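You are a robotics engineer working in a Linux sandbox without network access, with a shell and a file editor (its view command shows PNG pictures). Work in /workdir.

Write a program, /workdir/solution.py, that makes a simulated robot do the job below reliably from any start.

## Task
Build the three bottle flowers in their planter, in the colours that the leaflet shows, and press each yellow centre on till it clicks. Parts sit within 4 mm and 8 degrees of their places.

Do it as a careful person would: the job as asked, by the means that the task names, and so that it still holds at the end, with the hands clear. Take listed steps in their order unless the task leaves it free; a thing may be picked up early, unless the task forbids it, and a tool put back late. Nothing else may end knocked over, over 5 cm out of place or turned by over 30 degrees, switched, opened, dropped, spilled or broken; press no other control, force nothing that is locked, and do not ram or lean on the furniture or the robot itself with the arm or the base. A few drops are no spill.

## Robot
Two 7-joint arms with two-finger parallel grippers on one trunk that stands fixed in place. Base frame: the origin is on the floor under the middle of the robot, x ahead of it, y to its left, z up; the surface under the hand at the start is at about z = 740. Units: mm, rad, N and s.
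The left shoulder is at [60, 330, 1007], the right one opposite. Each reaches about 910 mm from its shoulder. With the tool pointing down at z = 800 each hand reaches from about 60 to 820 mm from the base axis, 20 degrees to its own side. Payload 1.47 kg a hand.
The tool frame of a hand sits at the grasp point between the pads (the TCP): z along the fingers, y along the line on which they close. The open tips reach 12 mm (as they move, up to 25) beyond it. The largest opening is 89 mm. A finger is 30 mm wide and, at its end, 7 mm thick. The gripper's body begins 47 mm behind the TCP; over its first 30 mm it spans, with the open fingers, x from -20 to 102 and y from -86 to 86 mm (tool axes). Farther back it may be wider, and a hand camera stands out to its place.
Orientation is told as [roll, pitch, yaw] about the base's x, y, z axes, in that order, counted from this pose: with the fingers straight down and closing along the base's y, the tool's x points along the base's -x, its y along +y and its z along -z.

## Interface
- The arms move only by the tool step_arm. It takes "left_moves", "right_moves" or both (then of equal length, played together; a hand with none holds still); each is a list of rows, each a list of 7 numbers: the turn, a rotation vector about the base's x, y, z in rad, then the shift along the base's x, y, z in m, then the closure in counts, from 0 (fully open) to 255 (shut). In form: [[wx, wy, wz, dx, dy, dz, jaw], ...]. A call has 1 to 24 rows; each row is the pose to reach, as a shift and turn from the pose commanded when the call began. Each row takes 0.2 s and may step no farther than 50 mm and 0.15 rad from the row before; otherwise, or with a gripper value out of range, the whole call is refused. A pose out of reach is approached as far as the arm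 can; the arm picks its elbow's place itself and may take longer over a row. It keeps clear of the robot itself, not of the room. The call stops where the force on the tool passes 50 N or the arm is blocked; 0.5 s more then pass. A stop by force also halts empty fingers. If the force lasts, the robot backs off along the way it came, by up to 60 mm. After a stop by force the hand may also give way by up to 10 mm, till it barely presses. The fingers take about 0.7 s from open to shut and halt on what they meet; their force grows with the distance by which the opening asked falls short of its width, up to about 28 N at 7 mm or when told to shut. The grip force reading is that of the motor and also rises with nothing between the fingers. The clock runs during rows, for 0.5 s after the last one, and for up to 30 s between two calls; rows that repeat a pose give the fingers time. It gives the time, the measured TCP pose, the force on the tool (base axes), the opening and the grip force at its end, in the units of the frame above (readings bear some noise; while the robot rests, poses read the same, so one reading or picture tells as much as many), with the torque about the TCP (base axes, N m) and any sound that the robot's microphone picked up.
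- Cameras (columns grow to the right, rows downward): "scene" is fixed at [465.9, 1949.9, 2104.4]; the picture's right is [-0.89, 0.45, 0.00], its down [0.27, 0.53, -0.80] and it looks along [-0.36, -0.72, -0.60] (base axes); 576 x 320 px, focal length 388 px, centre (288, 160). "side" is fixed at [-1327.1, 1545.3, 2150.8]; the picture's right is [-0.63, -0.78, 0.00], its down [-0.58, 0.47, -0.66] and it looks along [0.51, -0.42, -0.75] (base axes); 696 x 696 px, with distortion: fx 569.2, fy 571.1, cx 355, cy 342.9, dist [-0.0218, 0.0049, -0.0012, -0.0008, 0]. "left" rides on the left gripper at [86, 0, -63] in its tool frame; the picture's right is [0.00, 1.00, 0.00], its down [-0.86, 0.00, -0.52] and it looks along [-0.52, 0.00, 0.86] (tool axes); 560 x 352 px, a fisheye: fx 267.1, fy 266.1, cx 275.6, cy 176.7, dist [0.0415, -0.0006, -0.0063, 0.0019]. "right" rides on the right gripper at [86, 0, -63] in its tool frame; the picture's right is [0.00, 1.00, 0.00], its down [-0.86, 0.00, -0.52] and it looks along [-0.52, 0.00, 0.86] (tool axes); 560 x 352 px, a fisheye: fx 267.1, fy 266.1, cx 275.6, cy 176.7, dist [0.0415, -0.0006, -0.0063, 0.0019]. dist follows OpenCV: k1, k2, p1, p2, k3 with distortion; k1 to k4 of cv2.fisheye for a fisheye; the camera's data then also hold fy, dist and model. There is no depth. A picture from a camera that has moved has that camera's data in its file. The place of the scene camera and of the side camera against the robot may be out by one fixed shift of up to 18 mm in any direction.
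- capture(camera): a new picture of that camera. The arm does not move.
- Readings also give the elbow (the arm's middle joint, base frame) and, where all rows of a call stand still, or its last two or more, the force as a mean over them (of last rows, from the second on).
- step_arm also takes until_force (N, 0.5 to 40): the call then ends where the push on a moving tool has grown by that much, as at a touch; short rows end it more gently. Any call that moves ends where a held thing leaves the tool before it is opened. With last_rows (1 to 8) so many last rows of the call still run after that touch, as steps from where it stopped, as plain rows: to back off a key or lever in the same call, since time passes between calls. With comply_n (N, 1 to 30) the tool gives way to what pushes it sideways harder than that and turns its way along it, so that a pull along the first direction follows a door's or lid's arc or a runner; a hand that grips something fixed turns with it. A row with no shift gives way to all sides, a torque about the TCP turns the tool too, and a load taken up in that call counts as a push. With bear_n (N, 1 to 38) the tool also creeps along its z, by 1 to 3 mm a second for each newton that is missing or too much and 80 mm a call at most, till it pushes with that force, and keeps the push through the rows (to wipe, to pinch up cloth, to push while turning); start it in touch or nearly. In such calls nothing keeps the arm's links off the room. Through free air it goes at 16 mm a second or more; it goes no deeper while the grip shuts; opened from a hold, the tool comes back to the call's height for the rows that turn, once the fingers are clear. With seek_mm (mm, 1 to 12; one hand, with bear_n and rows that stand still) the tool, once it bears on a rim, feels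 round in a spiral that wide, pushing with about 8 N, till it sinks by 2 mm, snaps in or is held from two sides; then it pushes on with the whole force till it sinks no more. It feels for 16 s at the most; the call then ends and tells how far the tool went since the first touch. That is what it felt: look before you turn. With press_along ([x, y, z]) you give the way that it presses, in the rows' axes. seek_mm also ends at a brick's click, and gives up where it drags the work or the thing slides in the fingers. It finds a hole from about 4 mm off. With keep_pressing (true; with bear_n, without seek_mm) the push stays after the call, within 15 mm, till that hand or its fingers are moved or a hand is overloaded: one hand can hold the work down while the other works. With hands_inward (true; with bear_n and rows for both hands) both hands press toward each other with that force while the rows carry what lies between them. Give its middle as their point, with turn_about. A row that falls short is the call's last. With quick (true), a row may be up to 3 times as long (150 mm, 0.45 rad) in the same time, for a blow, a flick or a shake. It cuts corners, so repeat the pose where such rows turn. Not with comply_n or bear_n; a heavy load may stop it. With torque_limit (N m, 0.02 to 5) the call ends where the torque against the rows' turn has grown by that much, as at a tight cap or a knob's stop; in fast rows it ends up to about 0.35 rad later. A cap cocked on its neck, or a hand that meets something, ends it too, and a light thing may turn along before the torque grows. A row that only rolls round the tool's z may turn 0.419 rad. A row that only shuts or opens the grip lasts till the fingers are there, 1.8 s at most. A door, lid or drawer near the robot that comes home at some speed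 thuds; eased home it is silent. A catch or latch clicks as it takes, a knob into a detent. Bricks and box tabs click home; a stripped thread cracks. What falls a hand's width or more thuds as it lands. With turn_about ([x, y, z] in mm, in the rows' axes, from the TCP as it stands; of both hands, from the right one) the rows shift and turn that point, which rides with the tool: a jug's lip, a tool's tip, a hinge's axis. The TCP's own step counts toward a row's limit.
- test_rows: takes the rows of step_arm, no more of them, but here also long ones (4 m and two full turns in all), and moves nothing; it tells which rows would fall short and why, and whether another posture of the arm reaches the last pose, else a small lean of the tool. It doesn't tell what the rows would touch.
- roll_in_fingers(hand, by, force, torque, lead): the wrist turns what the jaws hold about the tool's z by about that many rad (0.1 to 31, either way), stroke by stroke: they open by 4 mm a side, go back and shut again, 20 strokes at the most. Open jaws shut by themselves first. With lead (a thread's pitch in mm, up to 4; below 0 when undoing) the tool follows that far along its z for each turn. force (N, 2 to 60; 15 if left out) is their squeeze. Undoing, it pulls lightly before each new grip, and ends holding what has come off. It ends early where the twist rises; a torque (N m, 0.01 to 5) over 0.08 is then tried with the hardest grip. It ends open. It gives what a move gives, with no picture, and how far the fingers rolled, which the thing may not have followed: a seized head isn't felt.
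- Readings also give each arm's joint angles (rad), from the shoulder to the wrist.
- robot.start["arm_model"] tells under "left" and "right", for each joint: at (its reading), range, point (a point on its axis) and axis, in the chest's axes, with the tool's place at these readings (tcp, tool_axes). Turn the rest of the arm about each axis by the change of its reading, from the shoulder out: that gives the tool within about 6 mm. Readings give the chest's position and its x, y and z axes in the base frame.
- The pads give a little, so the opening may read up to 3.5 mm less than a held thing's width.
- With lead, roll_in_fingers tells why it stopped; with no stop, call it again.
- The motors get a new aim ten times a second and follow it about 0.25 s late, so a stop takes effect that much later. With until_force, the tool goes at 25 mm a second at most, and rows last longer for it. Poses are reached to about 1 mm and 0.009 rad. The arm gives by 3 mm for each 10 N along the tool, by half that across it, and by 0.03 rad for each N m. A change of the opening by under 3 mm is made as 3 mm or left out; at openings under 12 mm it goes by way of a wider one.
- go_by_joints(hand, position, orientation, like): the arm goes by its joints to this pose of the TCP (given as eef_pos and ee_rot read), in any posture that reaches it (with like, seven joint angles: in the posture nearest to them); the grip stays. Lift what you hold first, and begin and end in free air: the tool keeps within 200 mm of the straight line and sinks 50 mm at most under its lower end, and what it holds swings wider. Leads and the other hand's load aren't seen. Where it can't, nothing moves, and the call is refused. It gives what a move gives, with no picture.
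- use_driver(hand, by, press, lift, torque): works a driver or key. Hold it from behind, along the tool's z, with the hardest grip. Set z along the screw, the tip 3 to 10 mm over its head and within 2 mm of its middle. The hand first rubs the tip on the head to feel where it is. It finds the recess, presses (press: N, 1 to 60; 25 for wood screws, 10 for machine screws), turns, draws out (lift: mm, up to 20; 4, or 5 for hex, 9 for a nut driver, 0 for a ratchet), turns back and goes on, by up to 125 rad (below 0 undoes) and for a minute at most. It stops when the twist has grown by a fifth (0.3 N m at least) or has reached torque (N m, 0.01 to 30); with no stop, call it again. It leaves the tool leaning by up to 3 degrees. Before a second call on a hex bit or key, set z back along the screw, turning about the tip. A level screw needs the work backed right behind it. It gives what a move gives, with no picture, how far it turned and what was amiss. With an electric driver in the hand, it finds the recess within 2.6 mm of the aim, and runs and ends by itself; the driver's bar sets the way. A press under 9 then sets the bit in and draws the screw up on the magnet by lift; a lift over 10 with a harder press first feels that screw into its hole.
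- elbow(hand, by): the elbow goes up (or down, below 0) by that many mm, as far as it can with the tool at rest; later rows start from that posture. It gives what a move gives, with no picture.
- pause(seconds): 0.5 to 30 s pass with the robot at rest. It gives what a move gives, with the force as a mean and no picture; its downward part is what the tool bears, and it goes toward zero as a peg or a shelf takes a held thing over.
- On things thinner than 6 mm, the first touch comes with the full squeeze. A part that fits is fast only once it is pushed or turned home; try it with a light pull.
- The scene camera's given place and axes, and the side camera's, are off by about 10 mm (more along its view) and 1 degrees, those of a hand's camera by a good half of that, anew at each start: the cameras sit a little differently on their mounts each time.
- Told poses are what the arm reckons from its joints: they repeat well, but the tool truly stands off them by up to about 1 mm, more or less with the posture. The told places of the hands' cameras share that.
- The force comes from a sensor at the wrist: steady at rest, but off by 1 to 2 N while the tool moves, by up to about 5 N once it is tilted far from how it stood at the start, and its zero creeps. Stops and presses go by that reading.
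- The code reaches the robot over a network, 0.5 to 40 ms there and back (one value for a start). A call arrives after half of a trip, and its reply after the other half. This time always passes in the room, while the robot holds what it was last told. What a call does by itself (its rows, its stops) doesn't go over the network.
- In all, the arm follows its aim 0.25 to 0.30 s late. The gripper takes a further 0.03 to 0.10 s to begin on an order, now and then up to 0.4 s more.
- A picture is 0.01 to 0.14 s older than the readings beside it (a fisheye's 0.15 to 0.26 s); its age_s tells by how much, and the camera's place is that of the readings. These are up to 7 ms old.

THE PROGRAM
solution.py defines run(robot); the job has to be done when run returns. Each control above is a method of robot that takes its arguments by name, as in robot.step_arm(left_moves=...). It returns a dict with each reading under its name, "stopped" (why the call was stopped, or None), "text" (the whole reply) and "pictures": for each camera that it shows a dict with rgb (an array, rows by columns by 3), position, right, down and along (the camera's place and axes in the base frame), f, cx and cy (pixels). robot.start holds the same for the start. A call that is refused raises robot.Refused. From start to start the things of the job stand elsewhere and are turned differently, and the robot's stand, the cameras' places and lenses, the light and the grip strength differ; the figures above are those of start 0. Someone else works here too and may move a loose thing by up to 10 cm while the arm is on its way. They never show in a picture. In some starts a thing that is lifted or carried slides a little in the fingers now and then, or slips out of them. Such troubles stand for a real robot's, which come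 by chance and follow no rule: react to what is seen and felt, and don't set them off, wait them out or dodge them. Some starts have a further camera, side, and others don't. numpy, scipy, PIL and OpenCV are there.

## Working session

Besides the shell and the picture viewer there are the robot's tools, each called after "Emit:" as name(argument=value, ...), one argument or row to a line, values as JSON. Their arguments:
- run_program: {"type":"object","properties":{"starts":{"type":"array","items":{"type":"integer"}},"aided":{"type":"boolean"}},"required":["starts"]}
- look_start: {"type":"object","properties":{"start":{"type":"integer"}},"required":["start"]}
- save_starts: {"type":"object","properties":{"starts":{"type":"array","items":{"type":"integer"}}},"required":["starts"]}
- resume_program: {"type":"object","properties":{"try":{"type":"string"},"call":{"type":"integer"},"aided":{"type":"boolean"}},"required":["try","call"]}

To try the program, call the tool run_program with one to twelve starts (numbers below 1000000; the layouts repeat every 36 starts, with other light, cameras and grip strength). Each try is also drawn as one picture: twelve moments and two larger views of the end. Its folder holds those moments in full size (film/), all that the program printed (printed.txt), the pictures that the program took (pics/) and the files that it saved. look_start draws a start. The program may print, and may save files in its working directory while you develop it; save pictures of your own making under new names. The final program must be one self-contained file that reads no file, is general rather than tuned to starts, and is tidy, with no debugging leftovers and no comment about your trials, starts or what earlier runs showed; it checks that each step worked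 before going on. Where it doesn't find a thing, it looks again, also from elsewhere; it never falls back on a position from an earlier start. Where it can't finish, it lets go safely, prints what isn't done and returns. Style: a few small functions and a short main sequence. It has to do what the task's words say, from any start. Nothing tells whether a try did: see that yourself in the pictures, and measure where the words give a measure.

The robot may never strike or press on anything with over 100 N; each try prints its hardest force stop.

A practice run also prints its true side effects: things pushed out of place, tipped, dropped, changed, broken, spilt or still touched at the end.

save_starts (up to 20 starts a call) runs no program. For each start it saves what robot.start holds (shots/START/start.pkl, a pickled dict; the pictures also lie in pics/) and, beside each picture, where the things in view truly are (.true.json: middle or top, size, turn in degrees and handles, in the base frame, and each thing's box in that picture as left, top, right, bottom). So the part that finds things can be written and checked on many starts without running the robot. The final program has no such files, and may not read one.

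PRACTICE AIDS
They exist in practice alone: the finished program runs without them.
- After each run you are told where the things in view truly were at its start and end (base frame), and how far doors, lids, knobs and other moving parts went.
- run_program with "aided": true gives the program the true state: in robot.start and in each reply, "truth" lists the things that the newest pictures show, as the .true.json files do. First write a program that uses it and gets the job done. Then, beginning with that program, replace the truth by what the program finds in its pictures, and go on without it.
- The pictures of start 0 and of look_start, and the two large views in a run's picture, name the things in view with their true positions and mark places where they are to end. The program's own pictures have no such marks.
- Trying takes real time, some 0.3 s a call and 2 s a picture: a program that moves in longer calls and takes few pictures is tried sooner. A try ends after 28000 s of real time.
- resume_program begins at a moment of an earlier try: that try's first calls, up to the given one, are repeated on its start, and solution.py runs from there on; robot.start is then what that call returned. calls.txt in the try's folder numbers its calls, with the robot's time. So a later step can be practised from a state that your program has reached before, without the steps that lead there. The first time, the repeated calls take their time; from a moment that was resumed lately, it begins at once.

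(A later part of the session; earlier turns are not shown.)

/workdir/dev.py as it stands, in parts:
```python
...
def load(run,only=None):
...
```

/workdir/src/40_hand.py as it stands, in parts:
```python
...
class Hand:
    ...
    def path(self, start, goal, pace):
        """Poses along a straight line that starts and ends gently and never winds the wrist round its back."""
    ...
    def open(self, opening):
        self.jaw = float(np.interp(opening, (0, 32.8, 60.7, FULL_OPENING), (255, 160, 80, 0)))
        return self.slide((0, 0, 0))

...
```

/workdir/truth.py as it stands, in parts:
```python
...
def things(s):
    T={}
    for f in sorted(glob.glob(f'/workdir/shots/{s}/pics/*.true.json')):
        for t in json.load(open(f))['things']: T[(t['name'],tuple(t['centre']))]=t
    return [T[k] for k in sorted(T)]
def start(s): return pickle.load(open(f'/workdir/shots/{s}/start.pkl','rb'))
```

```bash
cd /workdir; cat src/30_vision.py src/50_find.py; cat exp/debug.py exp/drop.py; cat lg.sh
```

```text
# ---------------------------------------------------------------- pictures

# Hue, half width of the hue band and least saturation, with the table top taken as grey.
HUES = {"blue": (217, 22, 0.25), "purple": (272, 22, 0.2), "pink": (338, 13, 0.2),
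        "red": (2, 7, 0.42), "orange": (23, 7, 0.55), "yellow": (50, 11, 0.45),
        "green": (112, 45, 0.22), "clay": (14, 6.5, 0.4), "wood": (34, 8, 0.25)}


class View:
    """One fisheye picture with the pose of its camera."""

    def __init__(self, picture, pose, balance=np.ones(3), hidden=None):
        self.picture, self.pose, self.hidden = picture, pose, hidden
        self.rgb = picture["rgb"].astype(np.float32) * np.float32(balance)
        self.focal = np.array([picture["f"], picture["fy"]])
        self.middle = np.array([picture["cx"], picture["cy"]])
        self.hsv = cv2.cvtColor(cv2.GaussianBlur(self.rgb, (0, 0), 0.8), cv2.COLOR_RGB2HSV)
        self.maps = {}

    def stretch(self, angle):
        return np.polyval([*self.picture["dist"][::-1], 1.0], angle * angle)

    def local(self, points):
        return (np.asarray(points, float) - self.pose[:3, 3]) @ self.pose[:3, :3]

    def project(self, points):
        local = self.local(points)
        radius = np.hypot(local[..., 0], local[..., 1])[..., None] + 1e-9
        angle = np.minimum(np.arctan2(radius, local[..., 2:]), 1.5)
        return self.middle + self.focal * local[..., :2] / radius * angle * self.stretch(angle)

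    def rays(self, pixels):
        flat = (np.asarray(pixels, float) - self.middle) / self.focal
        angle = radius = np.linalg.norm(flat, axis=-1, keepdims=True) + 1e-9
        for _ in range(5):
            angle = radius / self.stretch(angle)
        return np.concatenate([flat / radius * np.sin(angle), np.cos(angle)], -1) @ self.pose[:3, :3].T

    def at_height(self, pixels, height):
        rays = self.rays(pixels)
        return self.pose[:3, 3] + rays * (height - self.pose[2, 3]) / np.minimum(rays[..., 2:], -1e-3)

    def sees(self, pixels):
        """Which of these pixels lie within the picture and beside the fingers."""
        rows, columns = self.rgb.shape[:2]
        x, y = np.moveaxis(np.round(pixels).astype(int), -1, 0)
        inside = (x > 3) & (x < columns - 4) & (y > 3) & (y < rows - 4)
        inside &= np.linalg.norm((pixels - self.middle) / self.focal, axis=-1) < 1.08
        if self.hidden is not None:
            inside &= ~self.hidden[y.clip(0, rows - 1), x.clip(0, columns - 1)]
        return inside

    def in_frame(self, pose):
        """The same picture for work in another frame."""
        view = copy(self)
        view.pose = inverse(pose) @ self.pose
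        return view

    def without(self, pieces):
        """The same picture with what these pieces cover left out."""
        view = copy(self)
        view.hidden = self.hidden | (cv2.dilate(silhouette(self, pieces), np.ones((3, 3), np.uint8)) > 0)
        return view

    def likeness(self, colour):
        """For each pixel, from 0 to 1, how much it has this colour."""
        if colour not in self.maps:
            self.maps = dict([*self.maps.items()][-1:])
            self.maps[colour] = np.float32(colour_score(colour, *cv2.split(self.hsv)))
        return self.maps[colour]


def colour_score(colour, hue, saturation, value):
    if colour == "dark":
        return ramp(value, 95, 45)
    if colour == "soil":
        return ramp(abs(wrap(hue - 26, 360)), 13, 7) * ramp(saturation, 0.54, 0.42) \
            * ramp(saturation, 0.1, 0.2) * ramp(value, 175, 140)
    if colour == "white":
        warm = ramp(saturation * np.cos(np.radians(hue - 38)), 0.02, 0.06) * ramp(abs(wrap(hue - 40, 360)), 45, 25)
        return ramp(saturation, 0.3, 0.2) * np.maximum(warm * ramp(value, 70, 110), ramp(value, 185, 225))
    middle, width, least = HUES[colour]
    return ramp(abs(wrap(hue - middle, 360)), 1.25 * width, 0.75 * width) \
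        * ramp(saturation, least - 0.08, least + 0.08) * ramp(value, 15, 30)


def outline(view, piece, spacing=2.5):
    """Points along the silhouette of a convex piece, with their pixels and outward normals."""
    local = view.local(piece)
    if local[:, 2].min() < 15:
        return np.zeros((0, 3)), np.zeros((0, 2)), np.zeros((0, 2))
    hull = cv2.convexHull(np.float32(local[:, :2] / local[:, 2:]), returnPoints=False)[:, 0]
    corners = piece[np.append(hull, hull[0])]
    run = np.append(0, np.cumsum(np.linalg.norm(np.diff(view.project(corners), axis=0), axis=1) + 1e-6))
    marks = np.linspace(0, run[-1] - 0.2, max(8, int(run[-1] / spacing)), endpoint=False)
    points, ahead = (np.stack([np.interp(marks + gap, run, c) for c in corners.T], 1) for gap in (0, 0.2))
    pixels = view.project(points)
    return points, pixels, unit(view.project(ahead) - pixels)[:, ::-1] * (1, -1)


def silhouette(view, pieces):
    mask = np.zeros(view.rgb.shape[:2], np.uint8)
    for piece in pieces:
        pixels = outline(view, piece)[1]
        if len(pixels):
            cv2.fillPoly(mask, [np.int32(np.round(pixels * 8))], 1, shift=3)
    return mask


def sample(image, pixels):
    pixels = np.float32(pixels)
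    return cv2.remap(image, pixels[..., 0], pixels[..., 1], cv2.INTER_LINEAR, borderMode=cv2.BORDER_REPLICATE)


def match_edges(view, pieces, colour, reach):
    """Pairs the visible silhouette of the pieces with edges of that colour up to `reach` pixels off."""
    points, pixels, normals = (np.concatenate(a) for a in zip(*(outline(view, p) for p in pieces)))
    keep = view.sees(pixels - 2 * normals) & view.sees(pixels + 2 * normals)
    if keep.any() and len(pieces) > 1:
        cover = np.float32(silhouette(view, pieces))
        keep &= sample(cover, pixels[:, None] + normals[:, None] * [[2.0], [3.5]]).max(1) < 0.4
    points, pixels, normals = points[keep], pixels[keep], normals[keep]
    if not len(points):
        return points, pixels, normals, np.zeros(0, bool)
    offsets = np.arange(-reach - 1.5, reach + 1.6, 0.5)
    profile = sample(view.likeness(colour), pixels[:, None] + normals[:, None] * offsets[:, None])
    drop = profile[:, :-6] - profile[:, 6:]
    best = np.argmax(drop * (1 - 0.4 * (offsets[3:-3] / reach) ** 2), axis=1)
    found = drop[np.arange(len(best)), best] > 0.3
    edges = pixels + normals * offsets[best + 3, None]
    for _ in range(2):
        across = sample(view.rgb, edges[:, None] + normals[:, None] * np.linspace(-2, 2, 9)[:, None])
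        step = across[:, :1] - across[:, -1:]
        share = np.clip(((across - across[:, -1:]) * step).sum(2) / ((step * step).sum(2) + 1), 0, 1)
        edges = edges + normals * np.clip((share.sum(1, keepdims=True) - 0.5) / 2 - 2, -0.8, 0.8)
    return points, edges, normals, found & view.sees(edges)


def fit(views, shape, pose, freedom, reaches=(8, 5, 3, 2)):
    """Moves a shape ({colour: convex pieces}) onto its edges in the views.

    `freedom` is the expected error of `pose`: three shifts and three turns along the base's axes.
    Returns the pose and the share of the visible silhouette that lies on an edge.
    """
    pivot = apply(pose, np.concatenate(sum(shape.values(), [])).mean(0))
    freedom, change, share = np.array(freedom, float), np.zeros(6), 0.0

    def placed(change):
        shift, spin = np.split(change * freedom, 2)
        return frame(pivot + shift, turn(spin)) @ frame(-pivot) @ pose

    def gaps(change):
        now = placed(change)
        return np.concatenate([((view.project(apply(now, points)) - edges) * normals).sum(1)
                               for view, points, edges, normals in pairs])

    for reach in reaches:
        now, pairs, visible = placed(change), [], 0
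        for view in views:
            for colour, pieces in shape.items():
                points, edges, normals, found = match_edges(view, [apply(now, p) for p in pieces], colour, reach)
                pairs.append((view, apply(inverse(now), points[found]), edges[found], normals[found]))
                visible += len(found)
        if sum(len(pair[1]) for pair in pairs) < 8:
            return now, 0.0
        for _ in range(3):
            gap = gaps(change)
            slope = np.stack([(gaps(change + step) - gap) * 1e3 for step in np.eye(6) * 1e-3], 1)
            weight = 0.5 / (1 + (gap / (0.25 * reach)) ** 2)
            change -= np.linalg.solve(slope.T * weight @ slope + np.eye(6), slope.T @ (weight * gap) + change)
        share = np.sum(np.exp(-0.7 * gaps(change) ** 2)) / visible
    return placed(change), share


def agreement(views, shape, pose):
    return fit(views, shape, pose, np.zeros(6), (2,))[1]
# ---------------------------------------------------------------- finding things

CELL = 2.5
GRID = np.stack(np.meshgrid(np.arange(150, 1050, CELL), np.arange(-760, 780, CELL), indexing="ij"), -1)


def plan_map(views, colour, height, doubt=0.3):
    """How far the views agree that each cell of the grid has this colour at this height."""
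    total, count = np.zeros(GRID.shape[:2], np.float32), np.zeros(GRID.shape[:2], np.float32)
    for view in views:
        pixels = view.project(np.insert(GRID[::4, ::4], 2, height, axis=2))
        pixels = cv2.remap(np.float32(pixels), *np.float32(np.indices(total.shape)[::-1] / 4), cv2.INTER_LINEAR)
        seen = view.sees(pixels)
        total += sample(view.likeness(colour), pixels) * seen
        count += seen
    return total / (count + doubt)


def spots(score, radius, count):
    """The places of the best round patches in a map."""
    inner, outer = (cv2.GaussianBlur(score, (0, 0), radius * k / CELL) for k in (0.5, 1.2))
    score, size = inner - outer, 2 * int(radius / CELL) + 1
    rows, columns = np.nonzero((score == cv2.dilate(score, np.ones((size, size), np.uint8))) & (score > 0.04))
    return GRID[rows, columns][np.argsort(-score[rows, columns])[:count]]


def oblong(score, depth, length, yaws, allowed=True):
    """The pose on the table of the best oblong patch in a map; it is `length` long along its own y."""
    along = np.linspace(-0.45, 0.45, 8)
    score, best = cv2.GaussianBlur(score, (0, 0), 1.5), (-np.inf, None)
    for yaw in yaws:
        kernel = np.zeros((2 * int(length / 2 / CELL) + 15,) * 2, np.float32)
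        for side in (-1, 1):
            for gap, weight in ((-6, 1), (6, -1)):
                marks = np.vstack([box((side * (depth / 2 + gap),), along * length, (0,)),
                                   box(along * depth, (side * (length / 2 + gap),), (0,))]) @ turn(UP * yaw).T
                np.add.at(kernel, tuple(np.int32(np.round(marks[:, :2] / CELL)).T + len(kernel) // 2), weight)
        match = cv2.filter2D(score, -1, kernel) * allowed
        if match.max() > best[0]:
            best = match.max(), upright([*GRID[np.unravel_index(match.argmax(), match.shape)], TABLE], yaw)
    return best[1]


def best_views(views, point, count=4):
    seeing = [view for view in views if view.sees(view.project(point + box((-15, 15), (-15, 15), (0,)))).all()]
    return sorted(seeing, key=lambda view: np.linalg.norm(view.local(point)))[:count]


def settle(views, shape, starts, freedom, enough=0.8, reaches=(10, 6, 4, 2.5, 2)):
    """The best of the fits from these starts, the likeliest of which come first."""
    best = starts[0], 0.0
    for start in starts:
        result = fit(views, shape, start, freedom, reaches)
        if result[1] > best[1] + 0.02:
            best = result
        if best[1] > enough:
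            break
    return best


def find_planter(views):
    guess = oblong(plan_map(views, "clay", TABLE + 13), 70, 250, np.arange(0, np.pi, 0.1))
    starts = [guess @ upright((0, 0, 0), yaw) for yaw in (-np.pi / 2, np.pi / 2)]
    return settle(best_views(views, guess[:3, 3], 6), PLANTER, starts, (15, 15, 2, 0, 0, 0.1), 1)


def find_leaflet(views, planter):
    behind = (GRID[..., 0] > planter[0, 3]) & (abs(GRID[..., 1] - planter[1, 3]) < 300)
    guess = oblong(plan_map(views, "white", TABLE + 3), 20, 420, np.arange(-0.6, 0.6, 0.04), behind)
    return fit(views, LEAFLET, guess @ frame((-10, 0, 0)), (15, 15, 0, 0, 0, 0.05), (10, 6, 4, 2))


def read_leaflet(views, leaflet, kind):
    """The colours of a kind of ring, pot by pot, as they are printed."""
    def chroma(rgb):
        return np.array([rgb[0] - (rgb[1] + rgb[2]) / 2, 0.866 * (rgb[1] - rgb[2])])

    def tint(view, spot):
        patch, around = (sample(view.rgb, view.project(apply(leaflet @ SHEET, box(
            (0,), spot[0] + np.linspace(-wide, wide, 15), spot[1] + np.linspace(-high, high, 15))))[None])[0]
            for wide, high in ((9, 4), (25, 40)))
        return chroma(patch.mean(0) / np.percentile(around, 85, axis=0))

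    def kinship(colours):
        hues = [np.exp(1j * np.radians(HUES[colour][0])) if colour in HUES else 0j for colour in colours]
        return sum(t @ (hue.real, hue.imag) / (np.linalg.norm(t) + 0.05) for t, hue in zip(tints, hues))

    tints = [sum(tint(view, spot) for view in best_views(views, apply(leaflet @ SHEET, (0, *spot)), 3))
             for spot in PRINTED_RINGS[kind.name]]
    return max(permutations(kind.colours), key=kinship)


def rest_poses(part, place, fallen=False):
    """Ways in which a part may rest over this place, the likeliest first."""
    period = part.kind.period
    ways = [turn(UP * yaw) for yaw in (np.arange(0, period, 0.53 if part.tall else period / 2.9) if period else [0])]
    if not part.tall:
        tips = [turn(UP * way) @ turn([0.45, 0, 0]) @ turn(-UP * way) for way in np.arange(5) * np.pi / 2.5]
        ways += [tip @ way for tip in tips for way in ways]
        ways += [way @ turn([np.pi, 0, 0]) for way in ways if fallen and period]
    if fallen:
        rolls = (0, np.pi) if part.tall else (0, period / 2) if period else (0,)
        ways += [turn(UP * way) @ turn([tilt, 0, 0]) @ turn(UP * roll) for tilt in (1.57, 1.05, 2.1)
                 for way in np.arange(12) * np.pi / 6 for roll in rolls]
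    lows = [((part.corners - UP * part.height / 2) @ way.T)[:, 2].min() for way in ways]
    return [frame(place - UP * low, way) @ frame(-UP * part.height / 2) for way, low in zip(ways, lows)]


def find_parts(views, part, count):
    """Up to so many poses of standing parts like this one, the surest first."""
    heights = {STEM_KIND: (800, 840, 875), SLEEVE_KIND: (785, 815)}.get(part.kind, (753,))
    score, found = np.min([plan_map(views, part.colour, height) for height in heights], axis=0), []
    for place in spots(score, 8 if part.tall else part.radius, count + 4):
        starts = rest_poses(part, np.append(place, TABLE + (9 if part.tall else 5)))
        freedom = (8, 8, 5, 0.01, 0.01, 0.3) if part.tall else (8, 8, 5, 0.15, 0.15, 0.3)
        pose, share = settle(best_views(views, part.middle(starts[0]), 5), part.shape, starts, freedom)
        if share > 0.35 and all(np.linalg.norm((pose - other)[:2, 3]) > 20 for _, other in found):
            found.append((share, pose))
        if sum(share > 0.6 for share, _ in found) >= count:
            break
    return [pose for _, pose in sorted(found, key=lambda result: -result[0])[:count]]


def poses_along(cloud, part):
    """Poses of a stem that lies along a cloud of points, either way round."""
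    middle, line = cloud.mean(0), np.linalg.svd(cloud - cloud.mean(0), full_matrices=False)[2][0]
    ways = [turn(UP * np.arctan2(y, x)) @ turn([0, np.arccos(z), 0]) for x, y, z in (line, -line)]
    return [frame(middle, way) @ frame(-UP * (part.height / 2 + shift)) for shift in (-8, -28, 12) for way in ways]


def find_stray(views, part):
    """The pose of a part that may lie anywhere and any way up, or None."""
    heights = np.arange(TABLE + 5, TABLE + 200, 7)
    layers = np.stack([plan_map(views, part.colour, height, 1) for height in heights], -1)
    where = np.argwhere(layers > 0.55)
    cloud = np.column_stack([GRID[where[:, 0], where[:, 1]], heights[where[:, 2]]])
    density = gaussian_filter(np.float32(layers > 0.55), (part.radius / 2 / CELL,) * 2 + (1,))[tuple(where.T)]
    best = None, 0.35
    for _ in range(3):
        if len(cloud) < 20 or best[1] > 0.55:
            break
        peak = cloud[density.argmax()]
        near = np.linalg.norm(cloud - peak, axis=1) < max(part.height, 2 * part.radius)
        if part.kind is STEM_KIND:
            starts = poses_along(cloud[near], part)
        else:
            starts = rest_poses(part, np.append(cloud[near, :2].mean(0), TABLE + 5), True)
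            starts += [moved(start, UP * (peak[2] - part.middle(start)[2])) for start in starts if peak[2] > TABLE + 35]
        result = settle(views, part.shape, starts, (8, 8, 6, 0.15, 0.15, 0.25), 1 if part.tall else 0.8)
        best = max(best, result, key=lambda result: result[1])
        cloud, density = cloud[~near], density[~near]
    return best[0]


def hole_side(views, part):
    """The pose of a centre, turned over if the views show the hole in its foot at the other end."""
    votes = 0
    for view in views:
        facing = unit(view.pose[:3, 3] - part.middle()) @ part.pose[:3, 2]
        inner, outer = (sample(view.hsv[..., 2], view.project(apply(part.pose, disc(radius, part.height * (facing > 0))))[None])
                        for radius in (2, 9))
        votes += facing * (ramp(inner.min() / np.median(outer), 0.7, 0.9) - 0.5)
    return part.pose if votes >= 0 else part.pose @ frame(UP * part.height, turn([np.pi, 0, 0]))


def find_kit(views):
    """All the parts; those that the views don't show have no pose."""
    parts = []
    for kind in KINDS:
        for colour in dict.fromkeys(kind.colours):
            alike = [Part(kind, colour) for _ in range(kind.colours.count(colour))]
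            for part, pose in zip(alike, find_parts(views, alike[0], len(alike))):
                part.pose = pose
            parts += alike
    return parts
import pickle, time, traceback
np.set_printoptions(precision=1, suppress=True, linewidth=200)
SHOTS, LOG, STACK, NOW, INSIDE, HANDS = [], [], [], [0.0], [], {}
def log(*a): LOG.append('%5.0f ' % NOW[0] + '. ' * len(STACK) + ' '.join(str(x) for x in a))
def pp(p): return '%s ax%s yaw %.0f' % (p[:3, 3], np.degrees(p[:2, 2]) if p[2, 2] > .7 else np.round(p[:3, 2], 2), np.degrees(yaw_of(p)))
_capture = Hand.capture
def capture(h):
    pic = _capture(h); SHOTS.append(dict(name='/'.join(STACK), side=h.side, pic=pic, pose=h.pose.copy(), opening=h.opening, camera=h.camera, balance=h.balance)); log('pic', len(SHOTS) - 1); return pic
Hand.capture = capture
_read = Hand.read
def read(h, r):
    _read(h, r); HANDS[h.side] = h; NOW[0] = r['time_s']; heard = [l for l in r['text'].split('\n') if l.startswith('heard')]
    j = np.array(r[h.side + '_joint angles']); m = posture(h.shoulder, h.pose)
    log(h.side[0], h.pose[:3, 3], 'h%.0f l%.0f' % (np.degrees(heading_of(h.pose)), np.degrees(np.arccos(np.clip(-h.pose[2, 2], -1, 1)))), 'F', h.force, 'w', h.opening, 'elb%.0f j6 %.1f' % (np.linalg.norm(r[h.side + '_elbow'] - m[2]), j[5]), 'TOUCH' if 'changed by as much as was asked' in (r['stopped'] or '') else (r['stopped'] or '')[:150], *heard)
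    if heard and 'snap' not in str(heard): print(LOG[-1])
    return r
Hand.read = read
_fit = fit
def fit(views, shape, pose, freedom, reaches=(8, 5, 3, 2)):
    p, s = _fit(views, shape, pose, freedom, reaches)
    if STACK and STACK[-1] not in ('survey', 'search', 'find_planter_again') and not INSIDE: log('fit', list(shape), pp(p), 'd', (p - pose)[:3, 3], 'share %.2f' % s)
    return p, s
_settle = settle
def settle(views, shape, starts, *a):
    INSIDE.append(1); p, s = _settle(views, shape, starts, *a); INSIDE.pop(); log('settle', list(shape), pp(p), 'd', (p - starts[0])[:3, 3], 'share %.2f' % s); return p, s
def traced(f, name):
    def g(*a, **k):
        log(name, *[getattr(x, 'name', x) for x in a if isinstance(x, (Part, Kind, int))]); STACK.append(name)
        try: return f(*a, **k)
        except Setback as e: log('SETBACK', e); raise
        finally: STACK.pop()
    return g
for n in dir(Builder):
    if n in 'look_for drag rearrange inspect search fetch let_go bring find_planter_again thread lower press put_on put_aside make_way add press_with_fingertips sits grip turn_over'.split(): setattr(Builder, n, traced(getattr(Builder, n), n))
survey = traced(survey, 'survey')
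_run = run
def run(robot):
    t0 = time.time()
    try: _run(robot)
    except Exception: traceback.print_exc(); raise
    finally:
        for s in SHOTS:
            if s['name'] == 'survey':
                s.update(camera=HANDS[s['side']].camera, balance=HANDS[s['side']].balance)
        pickle.dump(SHOTS, open('shots.pkl', 'wb')); open('log.txt', 'w').write('\n'.join(LOG) + '\n'); print('real %.0f cpu %.0f pics %d' % (time.time() - t0, time.process_time(), len(SHOTS)))
# test: drops one part of each kind and recovers it
def forced_drop(B, part, flip, rng):
    h = B.hand; start = h.pose
    target = B.table.planter[:3, 3]; way = unit((target - start[:3, 3]) * (1, 1, 0)) * rng.uniform(0, 110)
    if flip:
        p = np.append(start[:2, 3] + way[:2], TABLE + 130)
        poses = [tool_pose(p + UP * z, hd, lean) for z in (0, 40, 80) for hd in HEADINGS[::2] for lean in (-1.65,)]
        B.travel(B.easiest(poses, 0.02 * np.arange(len(poses))))
    else:
        B.travel(within_reach(h.shoulder, moved(start, way + UP * rng.uniform(110, 170))))
    log('DROP', part.name, pp(h.pose @ B.held)); h.open(60); h.open(0)
    try: B.check_grip()
    except Setback: pass

def _run(robot):
    hands = [Hand(robot, "left"), Hand(robot, "right")]
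    B = Builder(hands, *survey(hands)); T = B.table; rng = np.random.default_rng(int(abs(T.planter[0, 3] * 100)))
    for kind in [KINDS[k] for k in TEST_KINDS]:
        try:
            cost, part, pot, hand = B.choose(kind); B.use(hand); B.fetch(part, pot)
            forced_drop(B, part, not part.tall, rng); t0 = NOW[0]
            def step(part):
                if part.fallen() or min(T.best_grasp(h, part, None)[0] for h in hands) >= BARRED:
                    print('  %s is at' % part.name, part.middle(), 'tilt %.2f' % tilt_of(part.pose))
                    B.rearrange(part, T.room([part])); raise Setback('again')
            def stem(part):
                print('  %s is at' % part.name, part.middle(), 'tilt %.2f' % tilt_of(part.pose))
                cost, pot, hand = min(((T.best_grasp(h, part, pot)[0], pot, h) for h in hands for pot in range(3)), key=lambda w: w[0])
                if cost >= BARRED: B.rearrange(part, T.room([part])); raise Setback('again')
                B.use(hand); B.fetch(part, pot); print('  lean %.2f' % lean_in_hand(B.held)); B.put_on(pot)
            B.persist(stem if kind is STEM_KIND else step, part)
            print('DONE %s %.0f-%.0f' % (part.name, t0, NOW[0]), part.middle(), 'tilt %.2f' % tilt_of(part.pose))
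        except (Stuck, Setback) as e:
            print('FAILED', kind.name, e, NOW[0])
            for p in T.parts:
                if p.pose is None: p.pose = upright((900, 700, 740))
            B.part = None; B.hand.open(60)
    B.withdraw()
TEST_KINDS = (0, 1, 2, 3, 4)
#!/bin/bash
# lg.sh run from_time to_time
awk -v a=${2:-0} -v b=${3:-99999} '$1>=a && $1<=b' runs/$1/log.txt | sed -E 's/stopped in row ([0-9]+) \((left|right) hand\): the force on the tool changed.*as.*heard/TOUCH\1 heard/; s/stopped in row ([0-9]+) \((left|right) hand\): the force on the tool changed.*/TOUCH\1/; s/ elb[0-9]+ j6 [0-9.-]+//; s/(\. )+//; s/ +/ /g; s/\[ /[/g; s/ \]/]/g' | cut -c1-140
```

```bash
cd /workdir; ls runs/015_start101; cat runs/015_start101/printed.txt | head -50; awk '$1>=60 && $1<=150' runs/015_start101/log.txt | sed -E 's/(\. )+//; s/ +/ /g' | cut -c1-200 | head -120
```

```text
calls.txt
film
film.png
log.txt
pics
printed.txt
shots.pkl
solution.py
   99 r [ 690.4 -328.1 1077.1] h-41 l26 F [ 0.  -0.1 -0.2] w 59.7 elb1 j6 1.1  heard: thud
Going on after a setback: the arm did not get there
Going on after a setback: the arm did not get there
Going on after a setback: the arm did not get there
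Going on after a setback: the arm did not get there
Going on after a setback: the arm did not get there
Going on after a setback: the arm did not get there
Going on after a setback: the arm did not get there
Going on after a setback: the arm did not get there
Going on after a setback: the arm did not get there
Going on after a setback: the arm did not get there
Going on after a setback: the arm did not get there
Going on after a setback: the arm did not get there
FAILED stem too many setbacks 378.2
  407 r [ 668.1 -183.1 1027.8] h67 l26 F [0.2 0.  0.1] w 60.5 elb15 j6 1.1  heard: thud
DONE green sleeve 408-452 [ 667.9 -179.3  786.5] tilt 0.00
DONE red large ring 494-522 [654.4 332.1 758.9] tilt 0.00
  553 l [468.3 232.1 871. ] h-132 l94 F [ 1.7  0.6 -0.4] w 60.5 elb46 j6 1.8  heard: thud
FAILED small ring the white small ring is lost 893.9
FAILED centre the arm did not get there 982.1
  984 r [ 538.3 -430.2  980.7] h-56 l63 F [0.  0.  0.2] w 60.8 elb1 j6 2.3  heard: thud
real 1506 cpu 357 pics 84
 75 l [ 379.6 479.1 1099.8] h17 l6 F [ 0.2 0.1 -0.4] w 88.9 elb8 j6 1.4 
 75 fetch green stem 2
 77 r [ 380.4 -480.1 1099.6] h-17 l6 F [ 0.1 -0.2 0. ] w 21.4 elb80 j6 1.4 
 77 inspect green stem
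 78 r [ 380.4 -480.1 1099.5] h-17 l6 F [ 0.1 0. -0.1] w 21.4 elb61 j6 1.4 
 82 r [ 687.5 -277.4 1007.8] h-41 l26 F [-0.1 0.1 0. ] w 21.4 elb1 j6 0.9 
 82 pic 14
 84 r [ 691.1 -332.8 967.5] h-41 l26 F [ 0.3 -0.2 0.1] w 21.4 elb2 j6 0.8 
 84 pic 15
 84 settle ['green', 'yellow'] [ 694.2 -333.3 749.9] ax[-0.3 -0.2] yaw 1 d [ 0.1 1.7 -0.4] share 0.69
 84 fit ['green', 'yellow'] [ 694.2 -333.3 749.9] ax[-0.3 -0.2] yaw 1 d [0. 0. 0.] share 0.70
 84 grip green stem
 86 r [ 690.7 -331.6 945.6] h-41 l26 F [ 0.1 0.1 -0.1] w 21.4 elb3 j6 0.7 
 91 r [ 691.8 -331.8 883.8] h-41 l26 F [ 0.2 0. -0.3] w 21.4 elb7 j6 0.6 
 93 r [ 691.8 -331.9 883.9] h-41 l26 F [ 0. -0.1 0.2] w 8.2 elb7 j6 0.6 
 95 r [ 691.4 -332.8 924. ] h-41 l26 F [ 0.2 0. -0.1] w 8.2 elb4 j6 0.7 
 95 pic 16
 95 settle ['green', 'yellow'] [-55.5 -0.3 122.3] ax[ 0.4 0. -0.9] yaw -137 d [ 0.5 -0.4 0.7] share 0.74
 95 fit ['green', 'yellow'] [-56. 0.2 121.6] ax[ 0.4 0. -0.9] yaw -138 d [0. 0. 0.] share 0.60
 98 r [ 690.5 -328 1077.1] h-41 l26 F [0. 0. 0.] w 8.2 elb1 j6 1.1 
 98 DROP green stem [ 693.7 -329.6 942.8] ax[-0.5 -0.2] yaw 1
 99 r [ 690.4 -328.1 1077.1] h-41 l26 F [ 0 -0.1 -0.2] w 59.7 elb1 j6 1.1 heard: thud
 101 r [ 690.4 -328.1 1077.1] h-41 l26 F [-0.1 0.1 -0.2] w 0.0 elb1 j6 1.1 
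 101 search green stem
 101 look_for green stem
 104 r [ 661.1 -293.5 980.1] h-46 l21 F [-0.2 0. 0. ] w 0.0 elb1 j6 1.0 
 104 pic 17
 108 r [ 680.1 -139.4 906.3] h-46 l48 F [ 0. -0.4 -0.2] w 0.0 elb7 j6 1.0 
 108 pic 18
 114 r [ 675.8 -515.8 1159.5] h46 l49 F [-0.1 0.1 0. ] w 0.0 elb35 j6 1.5 stopped in row 22 (right hand): the arm was blocked; the commanded pose is now the measured one
 115 r [ 675.7 -516. 1159.2] h46 l49 F [ 0.2 0.2 -0.1] w 0.0 elb35 j6 1.5 
 117 r [ 637.7 -492.8 1199.9] h46 l49 F [ 0.3 -0.1 -0.1] w 0.0 elb26 j6 1.5 
 118 r [ 637.7 -495. 1200. ] h46 l49 F [-0.1 -0.2 -0.3] w 0.0 elb1 j6 1.4 
 120 r [ 674. -517. 1200.6] h46 l49 F [ 0. -0.3 -0.4] w 0.0 elb2 j6 1.5 stopped in row 5 (right hand): the arm was blocked; the commanded pose is now the measured one
 121 r [ 673.8 -516.9 1200.4] h46 l49 F [ 0.1 0. -0.1] w 0.0 elb1 j6 1.5 
 122 r [ 674.3 -516.7 1202.6] h46 l49 F [ 0. 0. -0.1] w 0.0 elb2 j6 1.5 stopped in row 2 (right hand): the arm was blocked; the commanded pose is now the measured one
 123 r [ 674.2 -516.6 1202.6] h46 l49 F [ 0.1 -0.2 -0.3] w 0.0 elb2 j6 1.5 
 124 r [ 638.3 -495. 1200.7] h46 l49 F [-0.1 0. 0.1] w 0.0 elb1 j6 1.4 
 125 r [ 676.3 -515.2 1178.8] h47 l49 F [0.4 0. 0.1] w 0.0 elb1 j6 1.4 stopped in row 6 (right hand): the arm was blocked; the commanded pose is now the measured one
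 126 r [ 676.4 -515.3 1178.7] h47 l49 F [ 0.1 0.1 -0.2] w 0.0 elb2 j6 1.4 
 127 r [ 676.1 -515.1 1180.5] h47 l49 F [ 0.2 -0.2 -0.4] w 0.0 elb1 j6 1.4 stopped in row 2 (right hand): the arm was blocked; the commanded pose is now the measured one
 128 r [ 676.2 -514.8 1180. ] h47 l49 F [ 0.2 0. -0.1] w 0.0 elb1 j6 1.4 
 129 r [ 638. -494.9 1199.4] h46 l49 F [-0.3 -0.1 -0.2] w 0.0 elb1 j6 1.4 
 129 SETBACK the arm did not get there
 129 SETBACK the arm did not get there
 129 search green stem
 129 look_for green stem
 134 r [ 657.6 -363. 980.5] h46 l20 F [0. 0. 0.] w 0.0 elb3 j6 0.9 
 134 pic 19
 136 r [ 676.6 -516.4 951.6] h47 l49 F [0. 0.1 0. ] w 0.0 elb10 j6 1.0 stopped in row 8 (right hand): the arm was blocked; the commanded pose is now the measured one
 138 r [ 676.7 -516.3 951.7] h47 l49 F [-0.2 -0.1 -0.1] w 0.0 elb10 j6 1.0 
 138 r [ 676.4 -516.8 955.5] h46 l49 F [0. 0.1 0. ] w 0.0 elb9 j6 1.0 stopped in row 2 (right hand): the arm was blocked; the commanded pose is now the measured one
 139 r [ 676.5 -515.9 955.7] h46 l49 F [ 0.1 -0.2 -0.2] w 0.0 elb10 j6 1.0 
 141 r [ 637.9 -494.7 1200.9] h46 l48 F [ 0. -0.2 -0.3] w 0.0 elb4 j6 1.4 
 142 r [ 675.8 -515.5 1194.7] h46 l49 F [ 0.2 0.2 -0.2] w 0.0 elb2 j6 1.5 stopped in row 5 (right hand): the arm was blocked; the commanded pose is now the measured one
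 143 r [ 675.7 -515.7 1195. ] h47 l49 F [ 0.1 0.3 -0.2] w 0.0 elb3 j6 1.5 
 144 r [ 675.9 -516.3 1205.6] h46 l49 F [ 0.1 -0.3 -0.4] w 0.0 elb2 j6 1.5 stopped in row 3 (right hand): the arm was blocked; the commanded pose is now the measured one
 145 r [ 676. -515.4 1204.9] h46 l49 F [ 0.1 0. -0.4] w 0.0 elb2 j6 1.5 
 146 r [ 638.1 -495.3 1200.4] h46 l49 F [-0.1 0. 0.2] w 0.0 elb1 j6 1.4 
 148 r [ 676.1 -514.2 1111.9] h46 l49 F [ 0.1 0.1 -0.2] w 0.0 elb1 j6 1.3 stopped in row 8 (right hand): the arm was blocked; the commanded pose is now the measured one
 149 r [ 676.1 -514.5 1111.5] h46 l48 F [ 0.1 0.1 -0.1] w 0.0 elb1 j6 1.3 
 150 r [ 675.4 -513.6 1122.7] h46 l49 F [ 0.1 0.1 -0.2] w 0.0 elb2 j6 1.3 stopped in row 3 (right hand): the arm was blocked; the commanded pose is now the measured one
```

```bash
cd /workdir; cat truth.py; python3 -c "
import json
d=json.load(open('shots/0/pics/000_scene.true.json')) if __import__('os').path.exists('shots/0/pics/000_scene.true.json') else None
print(json.dumps(d)[:1500])"; ls shots/0 shots/0/pics; grep -n "force" runs/015_start10[12]/log.txt | cut -c1-260 | head; grep -c blocked runs/01[345]*/log.txt
```

```text
import json,glob,pickle
def things(s):
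    T={}
    for f in sorted(glob.glob(f'/workdir/shots/{s}/pics/*.true.json')):
        for t in json.load(open(f))['things']: T[(t['name'],tuple(t['centre']))]=t
    return [T[k] for k in sorted(T)]
def start(s): return pickle.load(open(f'/workdir/shots/{s}/start.pkl','rb'))
{"time_s": 0.0, "things": [{"name": "plaster planter", "centre": [607.0, -6.0, 780.0], "size": [250.0, 70.0, 80.0], "yaw": -97.0, "tilt": 0, "foot_top_z": [740.0, 820.0], "box": [106, 162, 123, 196]}, {"name": "flower stem", "centre": [513.0, -413.0, 826.0], "size": [8.0, 8.0, 154.0], "yaw": -86.0, "tilt": 0, "foot_top_z": [749.0, 903.0]}, {"name": "leaf sleeve", "centre": [499.0, -332.0, 787.0], "size": [82.0, 19.0, 76.0], "yaw": -86.0, "tilt": 0, "foot_top_z": [749.0, 825.0]}, {"name": "large petal ring", "centre": [688.0, 382.0, 759.0], "size": [82.0, 74.0, 19.0], "yaw": 12.0, "tilt": 3, "foot_top_z": [747.0, 771.0], "box": [99, 222, 116, 235]}, {"name": "small petal ring", "centre": [579.0, 185.0, 758.0], "size": [57.0, 58.0, 18.0], "yaw": -131.0, "tilt": 0, "foot_top_z": [749.0, 767.0], "box": [120, 193, 131, 201]}, {"name": "flower stem", "centre": [598.0, -406.0, 826.0], "size": [8.0, 8.0, 154.0], "yaw": -86.0, "tilt": 0, "foot_top_z": [749.0, 903.0]}, {"name": "leaf sleeve", "centre": [591.0, -324.0, 787.0], "size": [82.0, 19.0, 76.0], "yaw": -86.0, "tilt": 0, "foot_top_z": [749.0, 825.0], "box": [107, 139, 113, 151]}, {"name": "large petal ring", "centre": [480.0, 132.0, 749.0], "size": [82.0, 74.0, 19.0], "yaw": 127.0, "tilt": 0, "foot_top_z": [740.0, 759.0], "box": [136, 182, 151, 191]}, {"name": "small petal ring", "centre": [685.0, 265.0, 758.0], "size": [57.0, 58.0, 18.0], "yaw": -46.0, "tilt": 0, "foot_top_z": [749.0, 767.0], "box": [100, 209, 112, 217]}, {"nam
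shots/0:
pics
start.pkl

shots/0/pics:
000_left.json
000_left.png
000_left.true.json
000_right.json
000_right.png
000_right.true.json
000_scene.json
000_scene.png
000_scene.true.json
000_side.json
000_side.png
000_side.true.json
runs/015_start101/log.txt:130:  162 . . r [ 676.4 -511.3  950.7] h47 l50 F [-0.2  0.2  0. ] w 0.0 elb12 j6 1.0 stopped in row 3 (right hand): the force on the tool passed its limit at 50 N (the readings are from after the stop); the commanded pose is now the m
runs/015_start101/log.txt:292:  344 . . r [ 678.2 -513.6  995.5] h46 l50 F [ 0.7 -0.5  0.3] w 0.0 elb9 j6 1.1 stopped (right hand): the force on the tool passed its limit at 50 N (the readings are from after the stop); the commanded pose is now the measured on
runs/015_start102/log.txt:115:  168 . . r [ 313.5 -447.9 1051.4] h56 l48 F [ 0.7 -0.1  0.2] w 22.1 elb216 j6 1.3 stopped in row 6 (right hand): the force on the tool passed its limit at 50 N (the readings are from after the stop); the commanded pose is now the
runs/013_start37/log.txt:0
runs/013_start38/log.txt:0
runs/013_start41/log.txt:0
runs/013_start43/log.txt:0
runs/013_start44/log.txt:0
runs/013_start46/log.txt:0
runs/014_start40/log.txt:0
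runs/014_start42/log.txt:0
runs/014_start45/log.txt:0
runs/014_start48/log.txt:0
runs/014_start49/log.txt:0
runs/014_start51/log.txt:0
runs/014_start52/log.txt:0
runs/014_start53/log.txt:0
runs/014_start55/log.txt:0
runs/015_start101/log.txt:71
runs/015_start102/log.txt:4
runs/015_start103/log.txt:2
runs/015_start104/log.txt:0
```

View /workdir/runs/015_start101/film.png

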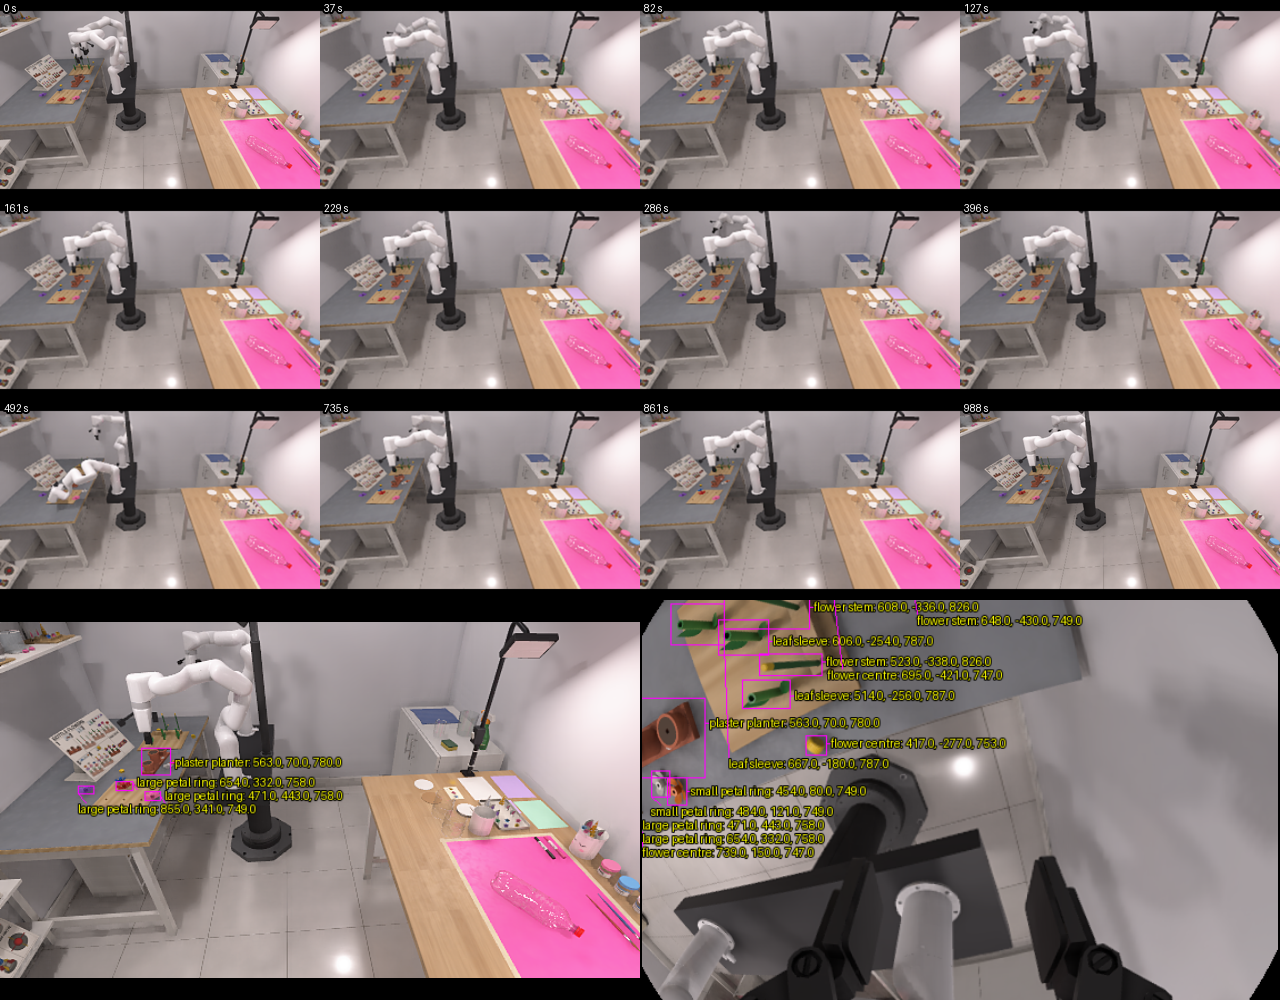

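```bash
cd /workdir; cat dev.py; grep -h "blocked\|passed its limit" runs/015_start10[23]/log.txt | cut -c1-170; python3 - <<'P'
from truth import *
import numpy as np
for s in range(36):
    T=things(s); p=[t for t in T if 'planter' in t['name']][0]; st=np.array([t['centre'] for t in T if 'stem' in t['name']]); 
    l=[t for t in T if 'leaflet' in t['name']]
    S=start(s); sc=S['pictures']['scene']
    print(s,p['centre'][:2],p['yaw'],'stems',st.mean(0)[:2].round(),len(st),[t['yaw'] for t in T if 'stem' in t['name']][:1],[ (t['centre'][:2],t['yaw']) for t in l], 'scene',np.round(sc['position'][:2]), round(np.degrees(np.arctan2(sc['along'][1],sc['along'][0])),1))
P
```

```text
import glob,pickle,json,sys
import numpy as np
for f in sorted(glob.glob('/workdir/src/[0-8]*.py')): exec(compile(open(f).read(),f,'exec'))
np.set_printoptions(precision=2,suppress=True,linewidth=160)
def draw(view,items,centre=None,half=70,scale=4):
    """items: list of (shape,pose)"""
    im=np.clip(view.rgb,0,255).astype(np.uint8)
    if centre is None: o=np.zeros(2); im=cv2.resize(im,None,fx=scale,fy=scale,interpolation=cv2.INTER_CUBIC)
    else:
        o=np.round(view.project(centre))-half
        im=cv2.resize(cv2.getRectSubPix(im,(2*half+1,2*half+1),tuple(map(float,o+half))),None,fx=scale,fy=scale,interpolation=cv2.INTER_CUBIC)
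    for shape,pose in items:
        for colour,pieces in shape.items():
            pts,edges,n,found=match_edges(view,[apply(pose,p) for p in pieces],colour,2)
            for q,f in zip(view.project(pts),found):
                cv2.circle(im,tuple(np.int32((q-o+.5)*scale-.5)),1,(0,255,0) if f else (255,0,255),-1)
    return im
def sheet(ims,cols,out='/workdir/v/a.png'):
    h=max(i.shape[0] for i in ims); w=max(i.shape[1] for i in ims)
    ims=[cv2.copyMakeBorder(i,0,h-i.shape[0],0,w-i.shape[1],cv2.BORDER_CONSTANT) for i in ims]
    while len(ims)%cols: ims.append(np.zeros_like(ims[0]))
    cv2.imwrite(out,np.vstack([np.hstack(ims[i:i+cols]) for i in range(0,len(ims),cols)])[:,:,::-1])
def shape_fit(make,x0,obs,sig,iters=6,reach=(4,3,2,2,2,2)):
    """obs: list of [views,pose,freedom]; fits shape params jointly with poses (numerical, via normal displacement)"""
    x=np.array(x0,float); sig=np.array(sig,float)
    for it in range(iters):
        rows=[]
        for o in obs: o[1],sh=fit(o[0],make(x),o[1],o[2],(reach[it],2))
        data=[]
        S=make(x)
        for k,(views,pose,fr) in enumerate(obs):
            for v in views:
                for c,ps in S.items():
                    P=[apply(pose,p) for p in ps]
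                    pts,e,n,f=match_edges(v,P,c,reach[it]); 
                    if not f.any(): continue
                    pts=apply(inverse(pose),pts[f]); allp=np.concatenate(ps)
                    # express each point by the two vertices of its segment
                    W=np.zeros((len(pts),len(allp))); best=np.full(len(pts),1e9); off=0
                    for p in ps:
                        loc=v.local(apply(pose,p))
                        if loc[:,2].min()>=15:
                            h=cv2.convexHull(np.float32(loc[:,:2]/loc[:,2:]),returnPoints=False)[:,0]
                            for a,b in zip(h,np.roll(h,-1)):
                                d=p[b]-p[a]; t=np.clip((pts-p[a])@d/(d@d+1e-9),0,1); dist=np.linalg.norm(p[a]+t[:,None]*d-pts,axis=1); m=dist<best
                                best[m]=dist[m]; W[m]=0; W[m,off+a]=1-t[m]; W[m,off+b]=t[m]
                        off+=len(p)
                    data.append((k,v,c,W,e[f],n[f]))
        def r(z):
            S=make(z[:len(x)]); out=[]
            for k,v,c,W,e,n in data:
                d=z[len(x)+6*k:len(x)+6*k+6]*obs[k][2]; pose=frame(obs[k][1][:3,3]+d[:3],turn(d[3:])@obs[k][1][:3,:3])
                out.append(((v.project(apply(pose,W@np.concatenate(S[c])))-e)*n).sum(1))
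            return np.concatenate(out+[z[len(x):]*.5,(z[:len(x)]-x0)/sig*.5])
        s=least_squares(r,np.append(x,np.zeros(6*len(obs))),loss='cauchy',f_scale=.5,max_nfev=8); x=s.x[:len(x)]
        for k in range(len(obs)):
            d=s.x[len(x)+6*k:len(x)+6*k+6]*obs[k][2]; obs[k][1]=frame(obs[k][1][:3,3]+d[:3],turn(d[3:])@obs[k][1][:3,:3])
    print(x,'med',np.median(abs(s.fun)),len(s.fun))
    return x
def load(run,only=None):
    S=pickle.load(open(glob.glob(f'/workdir/runs/{run}/shots.pkl')[-1],'rb')); out=[]
    for side in ('left','right'):
        own=[s for s in S if s['side']==side]
        if len(own)>=7 and abs(turn_vector((inverse(CAMERA)@own[-1]['camera'])[:3,:3])).max()<1e-6:
            pics=[s['pic'] for s in own[3:7]]; c=own[-1]['camera']; c=c@frame(rotation=turn(turn_by_features(pics,c)))
            c=seat_by_fingers(dict(pics[0],rgb=np.median([p['rgb'] for p in pics],axis=0)),c)
            h=Hand.__new__(Hand); h.camera,h.balance=c,np.ones(3); b=table_balance([h.view(p,88.9) for p in pics])
            for s in own: s['camera'],s['balance']=c,b
    for s in S:
        if only and only not in s['name']: continue
        h=Hand.__new__(Hand); h.camera,h.balance=s['camera'],s['balance']; v=h.view(s['pic'],s['opening']); v.name,v.side,v.tool,v.opening=s['name'],s['side'],s['pose'],s['opening']; out.append(v)
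    return out
def u8(v): return np.clip(v.rgb,0,255).astype(np.uint8)
  165 . . r [ 314.3 -447.3  980.4] h56 l48 F [0.4 0.1 0.2] w 22.1 elb207 j6 1.2 stopped in row 22 (right hand): the arm was blocked; the commanded pose is now the measure
  168 . . r [ 313.5 -447.9 1051.4] h56 l48 F [ 0.7 -0.1  0.2] w 22.1 elb216 j6 1.3 stopped in row 6 (right hand): the force on the tool passed its limit at 50 N (the read
  170 . . r [ 308.6 -449.5 1059.3] h55 l48 F [0.3 0.  0.1] w 22.1 elb207 j6 1.4 stopped (right hand): the arm was blocked; the commanded pose is now the measured one
  172 . . r [ 310.9 -448.8 1059.2] h56 l48 F [0.4 0.2 0.1] w 22.1 elb55 j6 1.6 stopped in row 3 (right hand): the arm was blocked; the commanded pose is now the measured 
  180 . . r [ 315.9 -436.2 1113.3] h56 l49 F [ 0.7 -0.1  0.1] w 22.1 elb3 j6 1.8 stopped in row 7 (right hand): the arm was blocked; the commanded pose is now the measure
  385 . . r [ 428.9 -231.5  966.8] h80 l34 F [0.7 0.8 0.5] w 0.0 elb218 j6 0.8 stopped in row 7 (right hand): the arm was blocked; the commanded pose is now the measured 
  440 r [ 403.9 -282.  1102. ] h-23 l34 F [-0.8  1.6 -0.7] w 0.0 elb223 j6 1.6 stopped in row 12 (right hand): the arm was blocked (forearm on something outside); the com
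0 [607.0, -6.0] -97.0 stems [ 598. -406.] 3 [-86.0] [] scene [ 466. 1950.] -116.5
1 [555.0, 24.0] -88.0 stems [ 540. -345.] 3 [-90.0] [] scene [-381. 1688.] -90.4
2 [682.0, 52.0] -97.0 stems [ 690. -345.] 3 [-90.0] [] scene [-290. 1862.] -93.0
3 [600.0, 4.0] -85.0 stems [ 554. -419.] 3 [-94.0] [] scene [ 608. 1458.] -127.4
4 [669.0, -24.0] -82.0 stems [ 613. -415.] 3 [-93.0] [] scene [ 218. 1999.] -106.5
5 [549.0, -74.0] -90.0 stems [ 526. -466.] 3 [-96.0] [] scene [-371. 1740.] -93.3
6 [616.0, -4.0] -80.0 stems [ 619. -403.] 3 [-92.0] [] scene [878. 771.] -144.6
7 [651.0, 40.0] -102.0 stems [ 667. -346.] 3 [-84.0] [] scene [  90. 2127.] -102.6
8 [489.0, -102.0] -85.0 stems [ 490. -495.] 3 [-90.0] [] scene [-158. 1777.] -102.9
9 [535.0, -3.0] -83.0 stems [ 512. -420.] 3 [-88.0] [] scene [ 712. 1388.] -133.1
10 [626.0, -66.0] -76.0 stems [ 662. -468.] 3 [-88.0] [] scene [-233. 1841.] -95.4
11 [504.0, -78.0] -89.0 stems [ 485. -497.] 3 [-89.0] [] scene [-228. 1791.] -101.2
12 [525.0, -114.0] -100.0 stems [ 496. -520.] 3 [-93.0] [] scene [-14. -18.] -11.6
13 [496.0, 51.0] -96.0 stems [ 490. -345.] 3 [-90.0] [] scene [-296. 1815.] -98.1
14 [486.0, 30.0] -85.0 stems [ 508. -338.] 3 [-90.0] [] scene [ 638. -527.] 112.9
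15 [390.0, -123.0] -81.0 stems [ 390. -495.] 3 [-90.0] [] scene [ 684. -622.] 119.4
16 [527.0, 31.0] -110.0 stems [ 490. -345.] 3 [-90.0] [] scene [-10.  18.] 11.2
17 [568.0, -112.0] -81.0 stems [ 505. -504.] 3 [-91.0] [] scene [ 688. 1305.] -132.4
18 [673.0, -108.0] -73.0 stems [ 640. -495.] 3 [-90.0] [] scene [ 103. 1657.] -107.5
19 [604.0, 24.0] -89.0 stems [ 578. -358.] 3 [-95.0] [] scene [-541. 1845.] -84.7
20 [453.0, 44.0] -86.0 stems [ 440. -345.] 3 [-90.0] [] scene [816. 965.] -144.7
21 [638.0, 3.0] -91.0 stems [ 670. -414.] 3 [-82.0] [] scene [1104.  782.] -149.5
22 [478.0, 126.0] -86.0 stems [ 524. -275.] 3 [-87.0] [] scene [847. 812.] -152.3
23 [640.0, 100.0] -90.0 stems [ 659. -314.] 3 [-90.0] [] scene [-408. 2090.] -85.4
24 [528.0, 21.0] -85.0 stems [ 529. -395.] 3 [-87.0] [] scene [-240. 1848.] -99.4
25 [547.0, -69.0] -88.0 stems [ 564. -463.] 3 [-89.0] [] scene [ 900. -116.] 168.1
26 [590.0, -32.0] -88.0 stems [ 624. -449.] 3 [-85.0] [] scene [ 329. 1788.] -113.8
27 [541.0, 124.0] -86.0 stems [ 540. -295.] 3 [-90.0] [] scene [ 675. 1410.] -132.9
28 [571.0, -114.0] -84.0 stems [ 590. -495.] 3 [-90.0] [] scene [-101. 1770.] -102.1
29 [563.0, 70.0] -96.0 stems [ 608. -336.] 3 [-89.0] [] scene [-443. 1899.] -88.2
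30 [478.0, 124.0] -93.0 stems [ 460. -286.] 3 [-97.0] [] scene [ 635. 1036.] -141.9
31 [459.0, 91.0] -76.0 stems [ 474. -286.] 3 [-90.0] [] scene [-135. 1561.] -104.4
32 [490.0, 0.0] -90.0 stems [ 490. -395.] 3 [-90.0] [] scene [-9.  7.] 4.2
33 [417.0, 66.0] -90.0 stems [ 435. -322.] 3 [-83.0] [] scene [-232. 1693.] -99.6
34 [507.0, 82.0] -80.0 stems [ 506. -311.] 3 [-88.0] [] scene [-974. 2441.] -70.9
35 [522.0, -79.0] -70.0 stems [ 530. -463.] 3 [-90.0] [] scene [ 598. 1659.] -123.2
```

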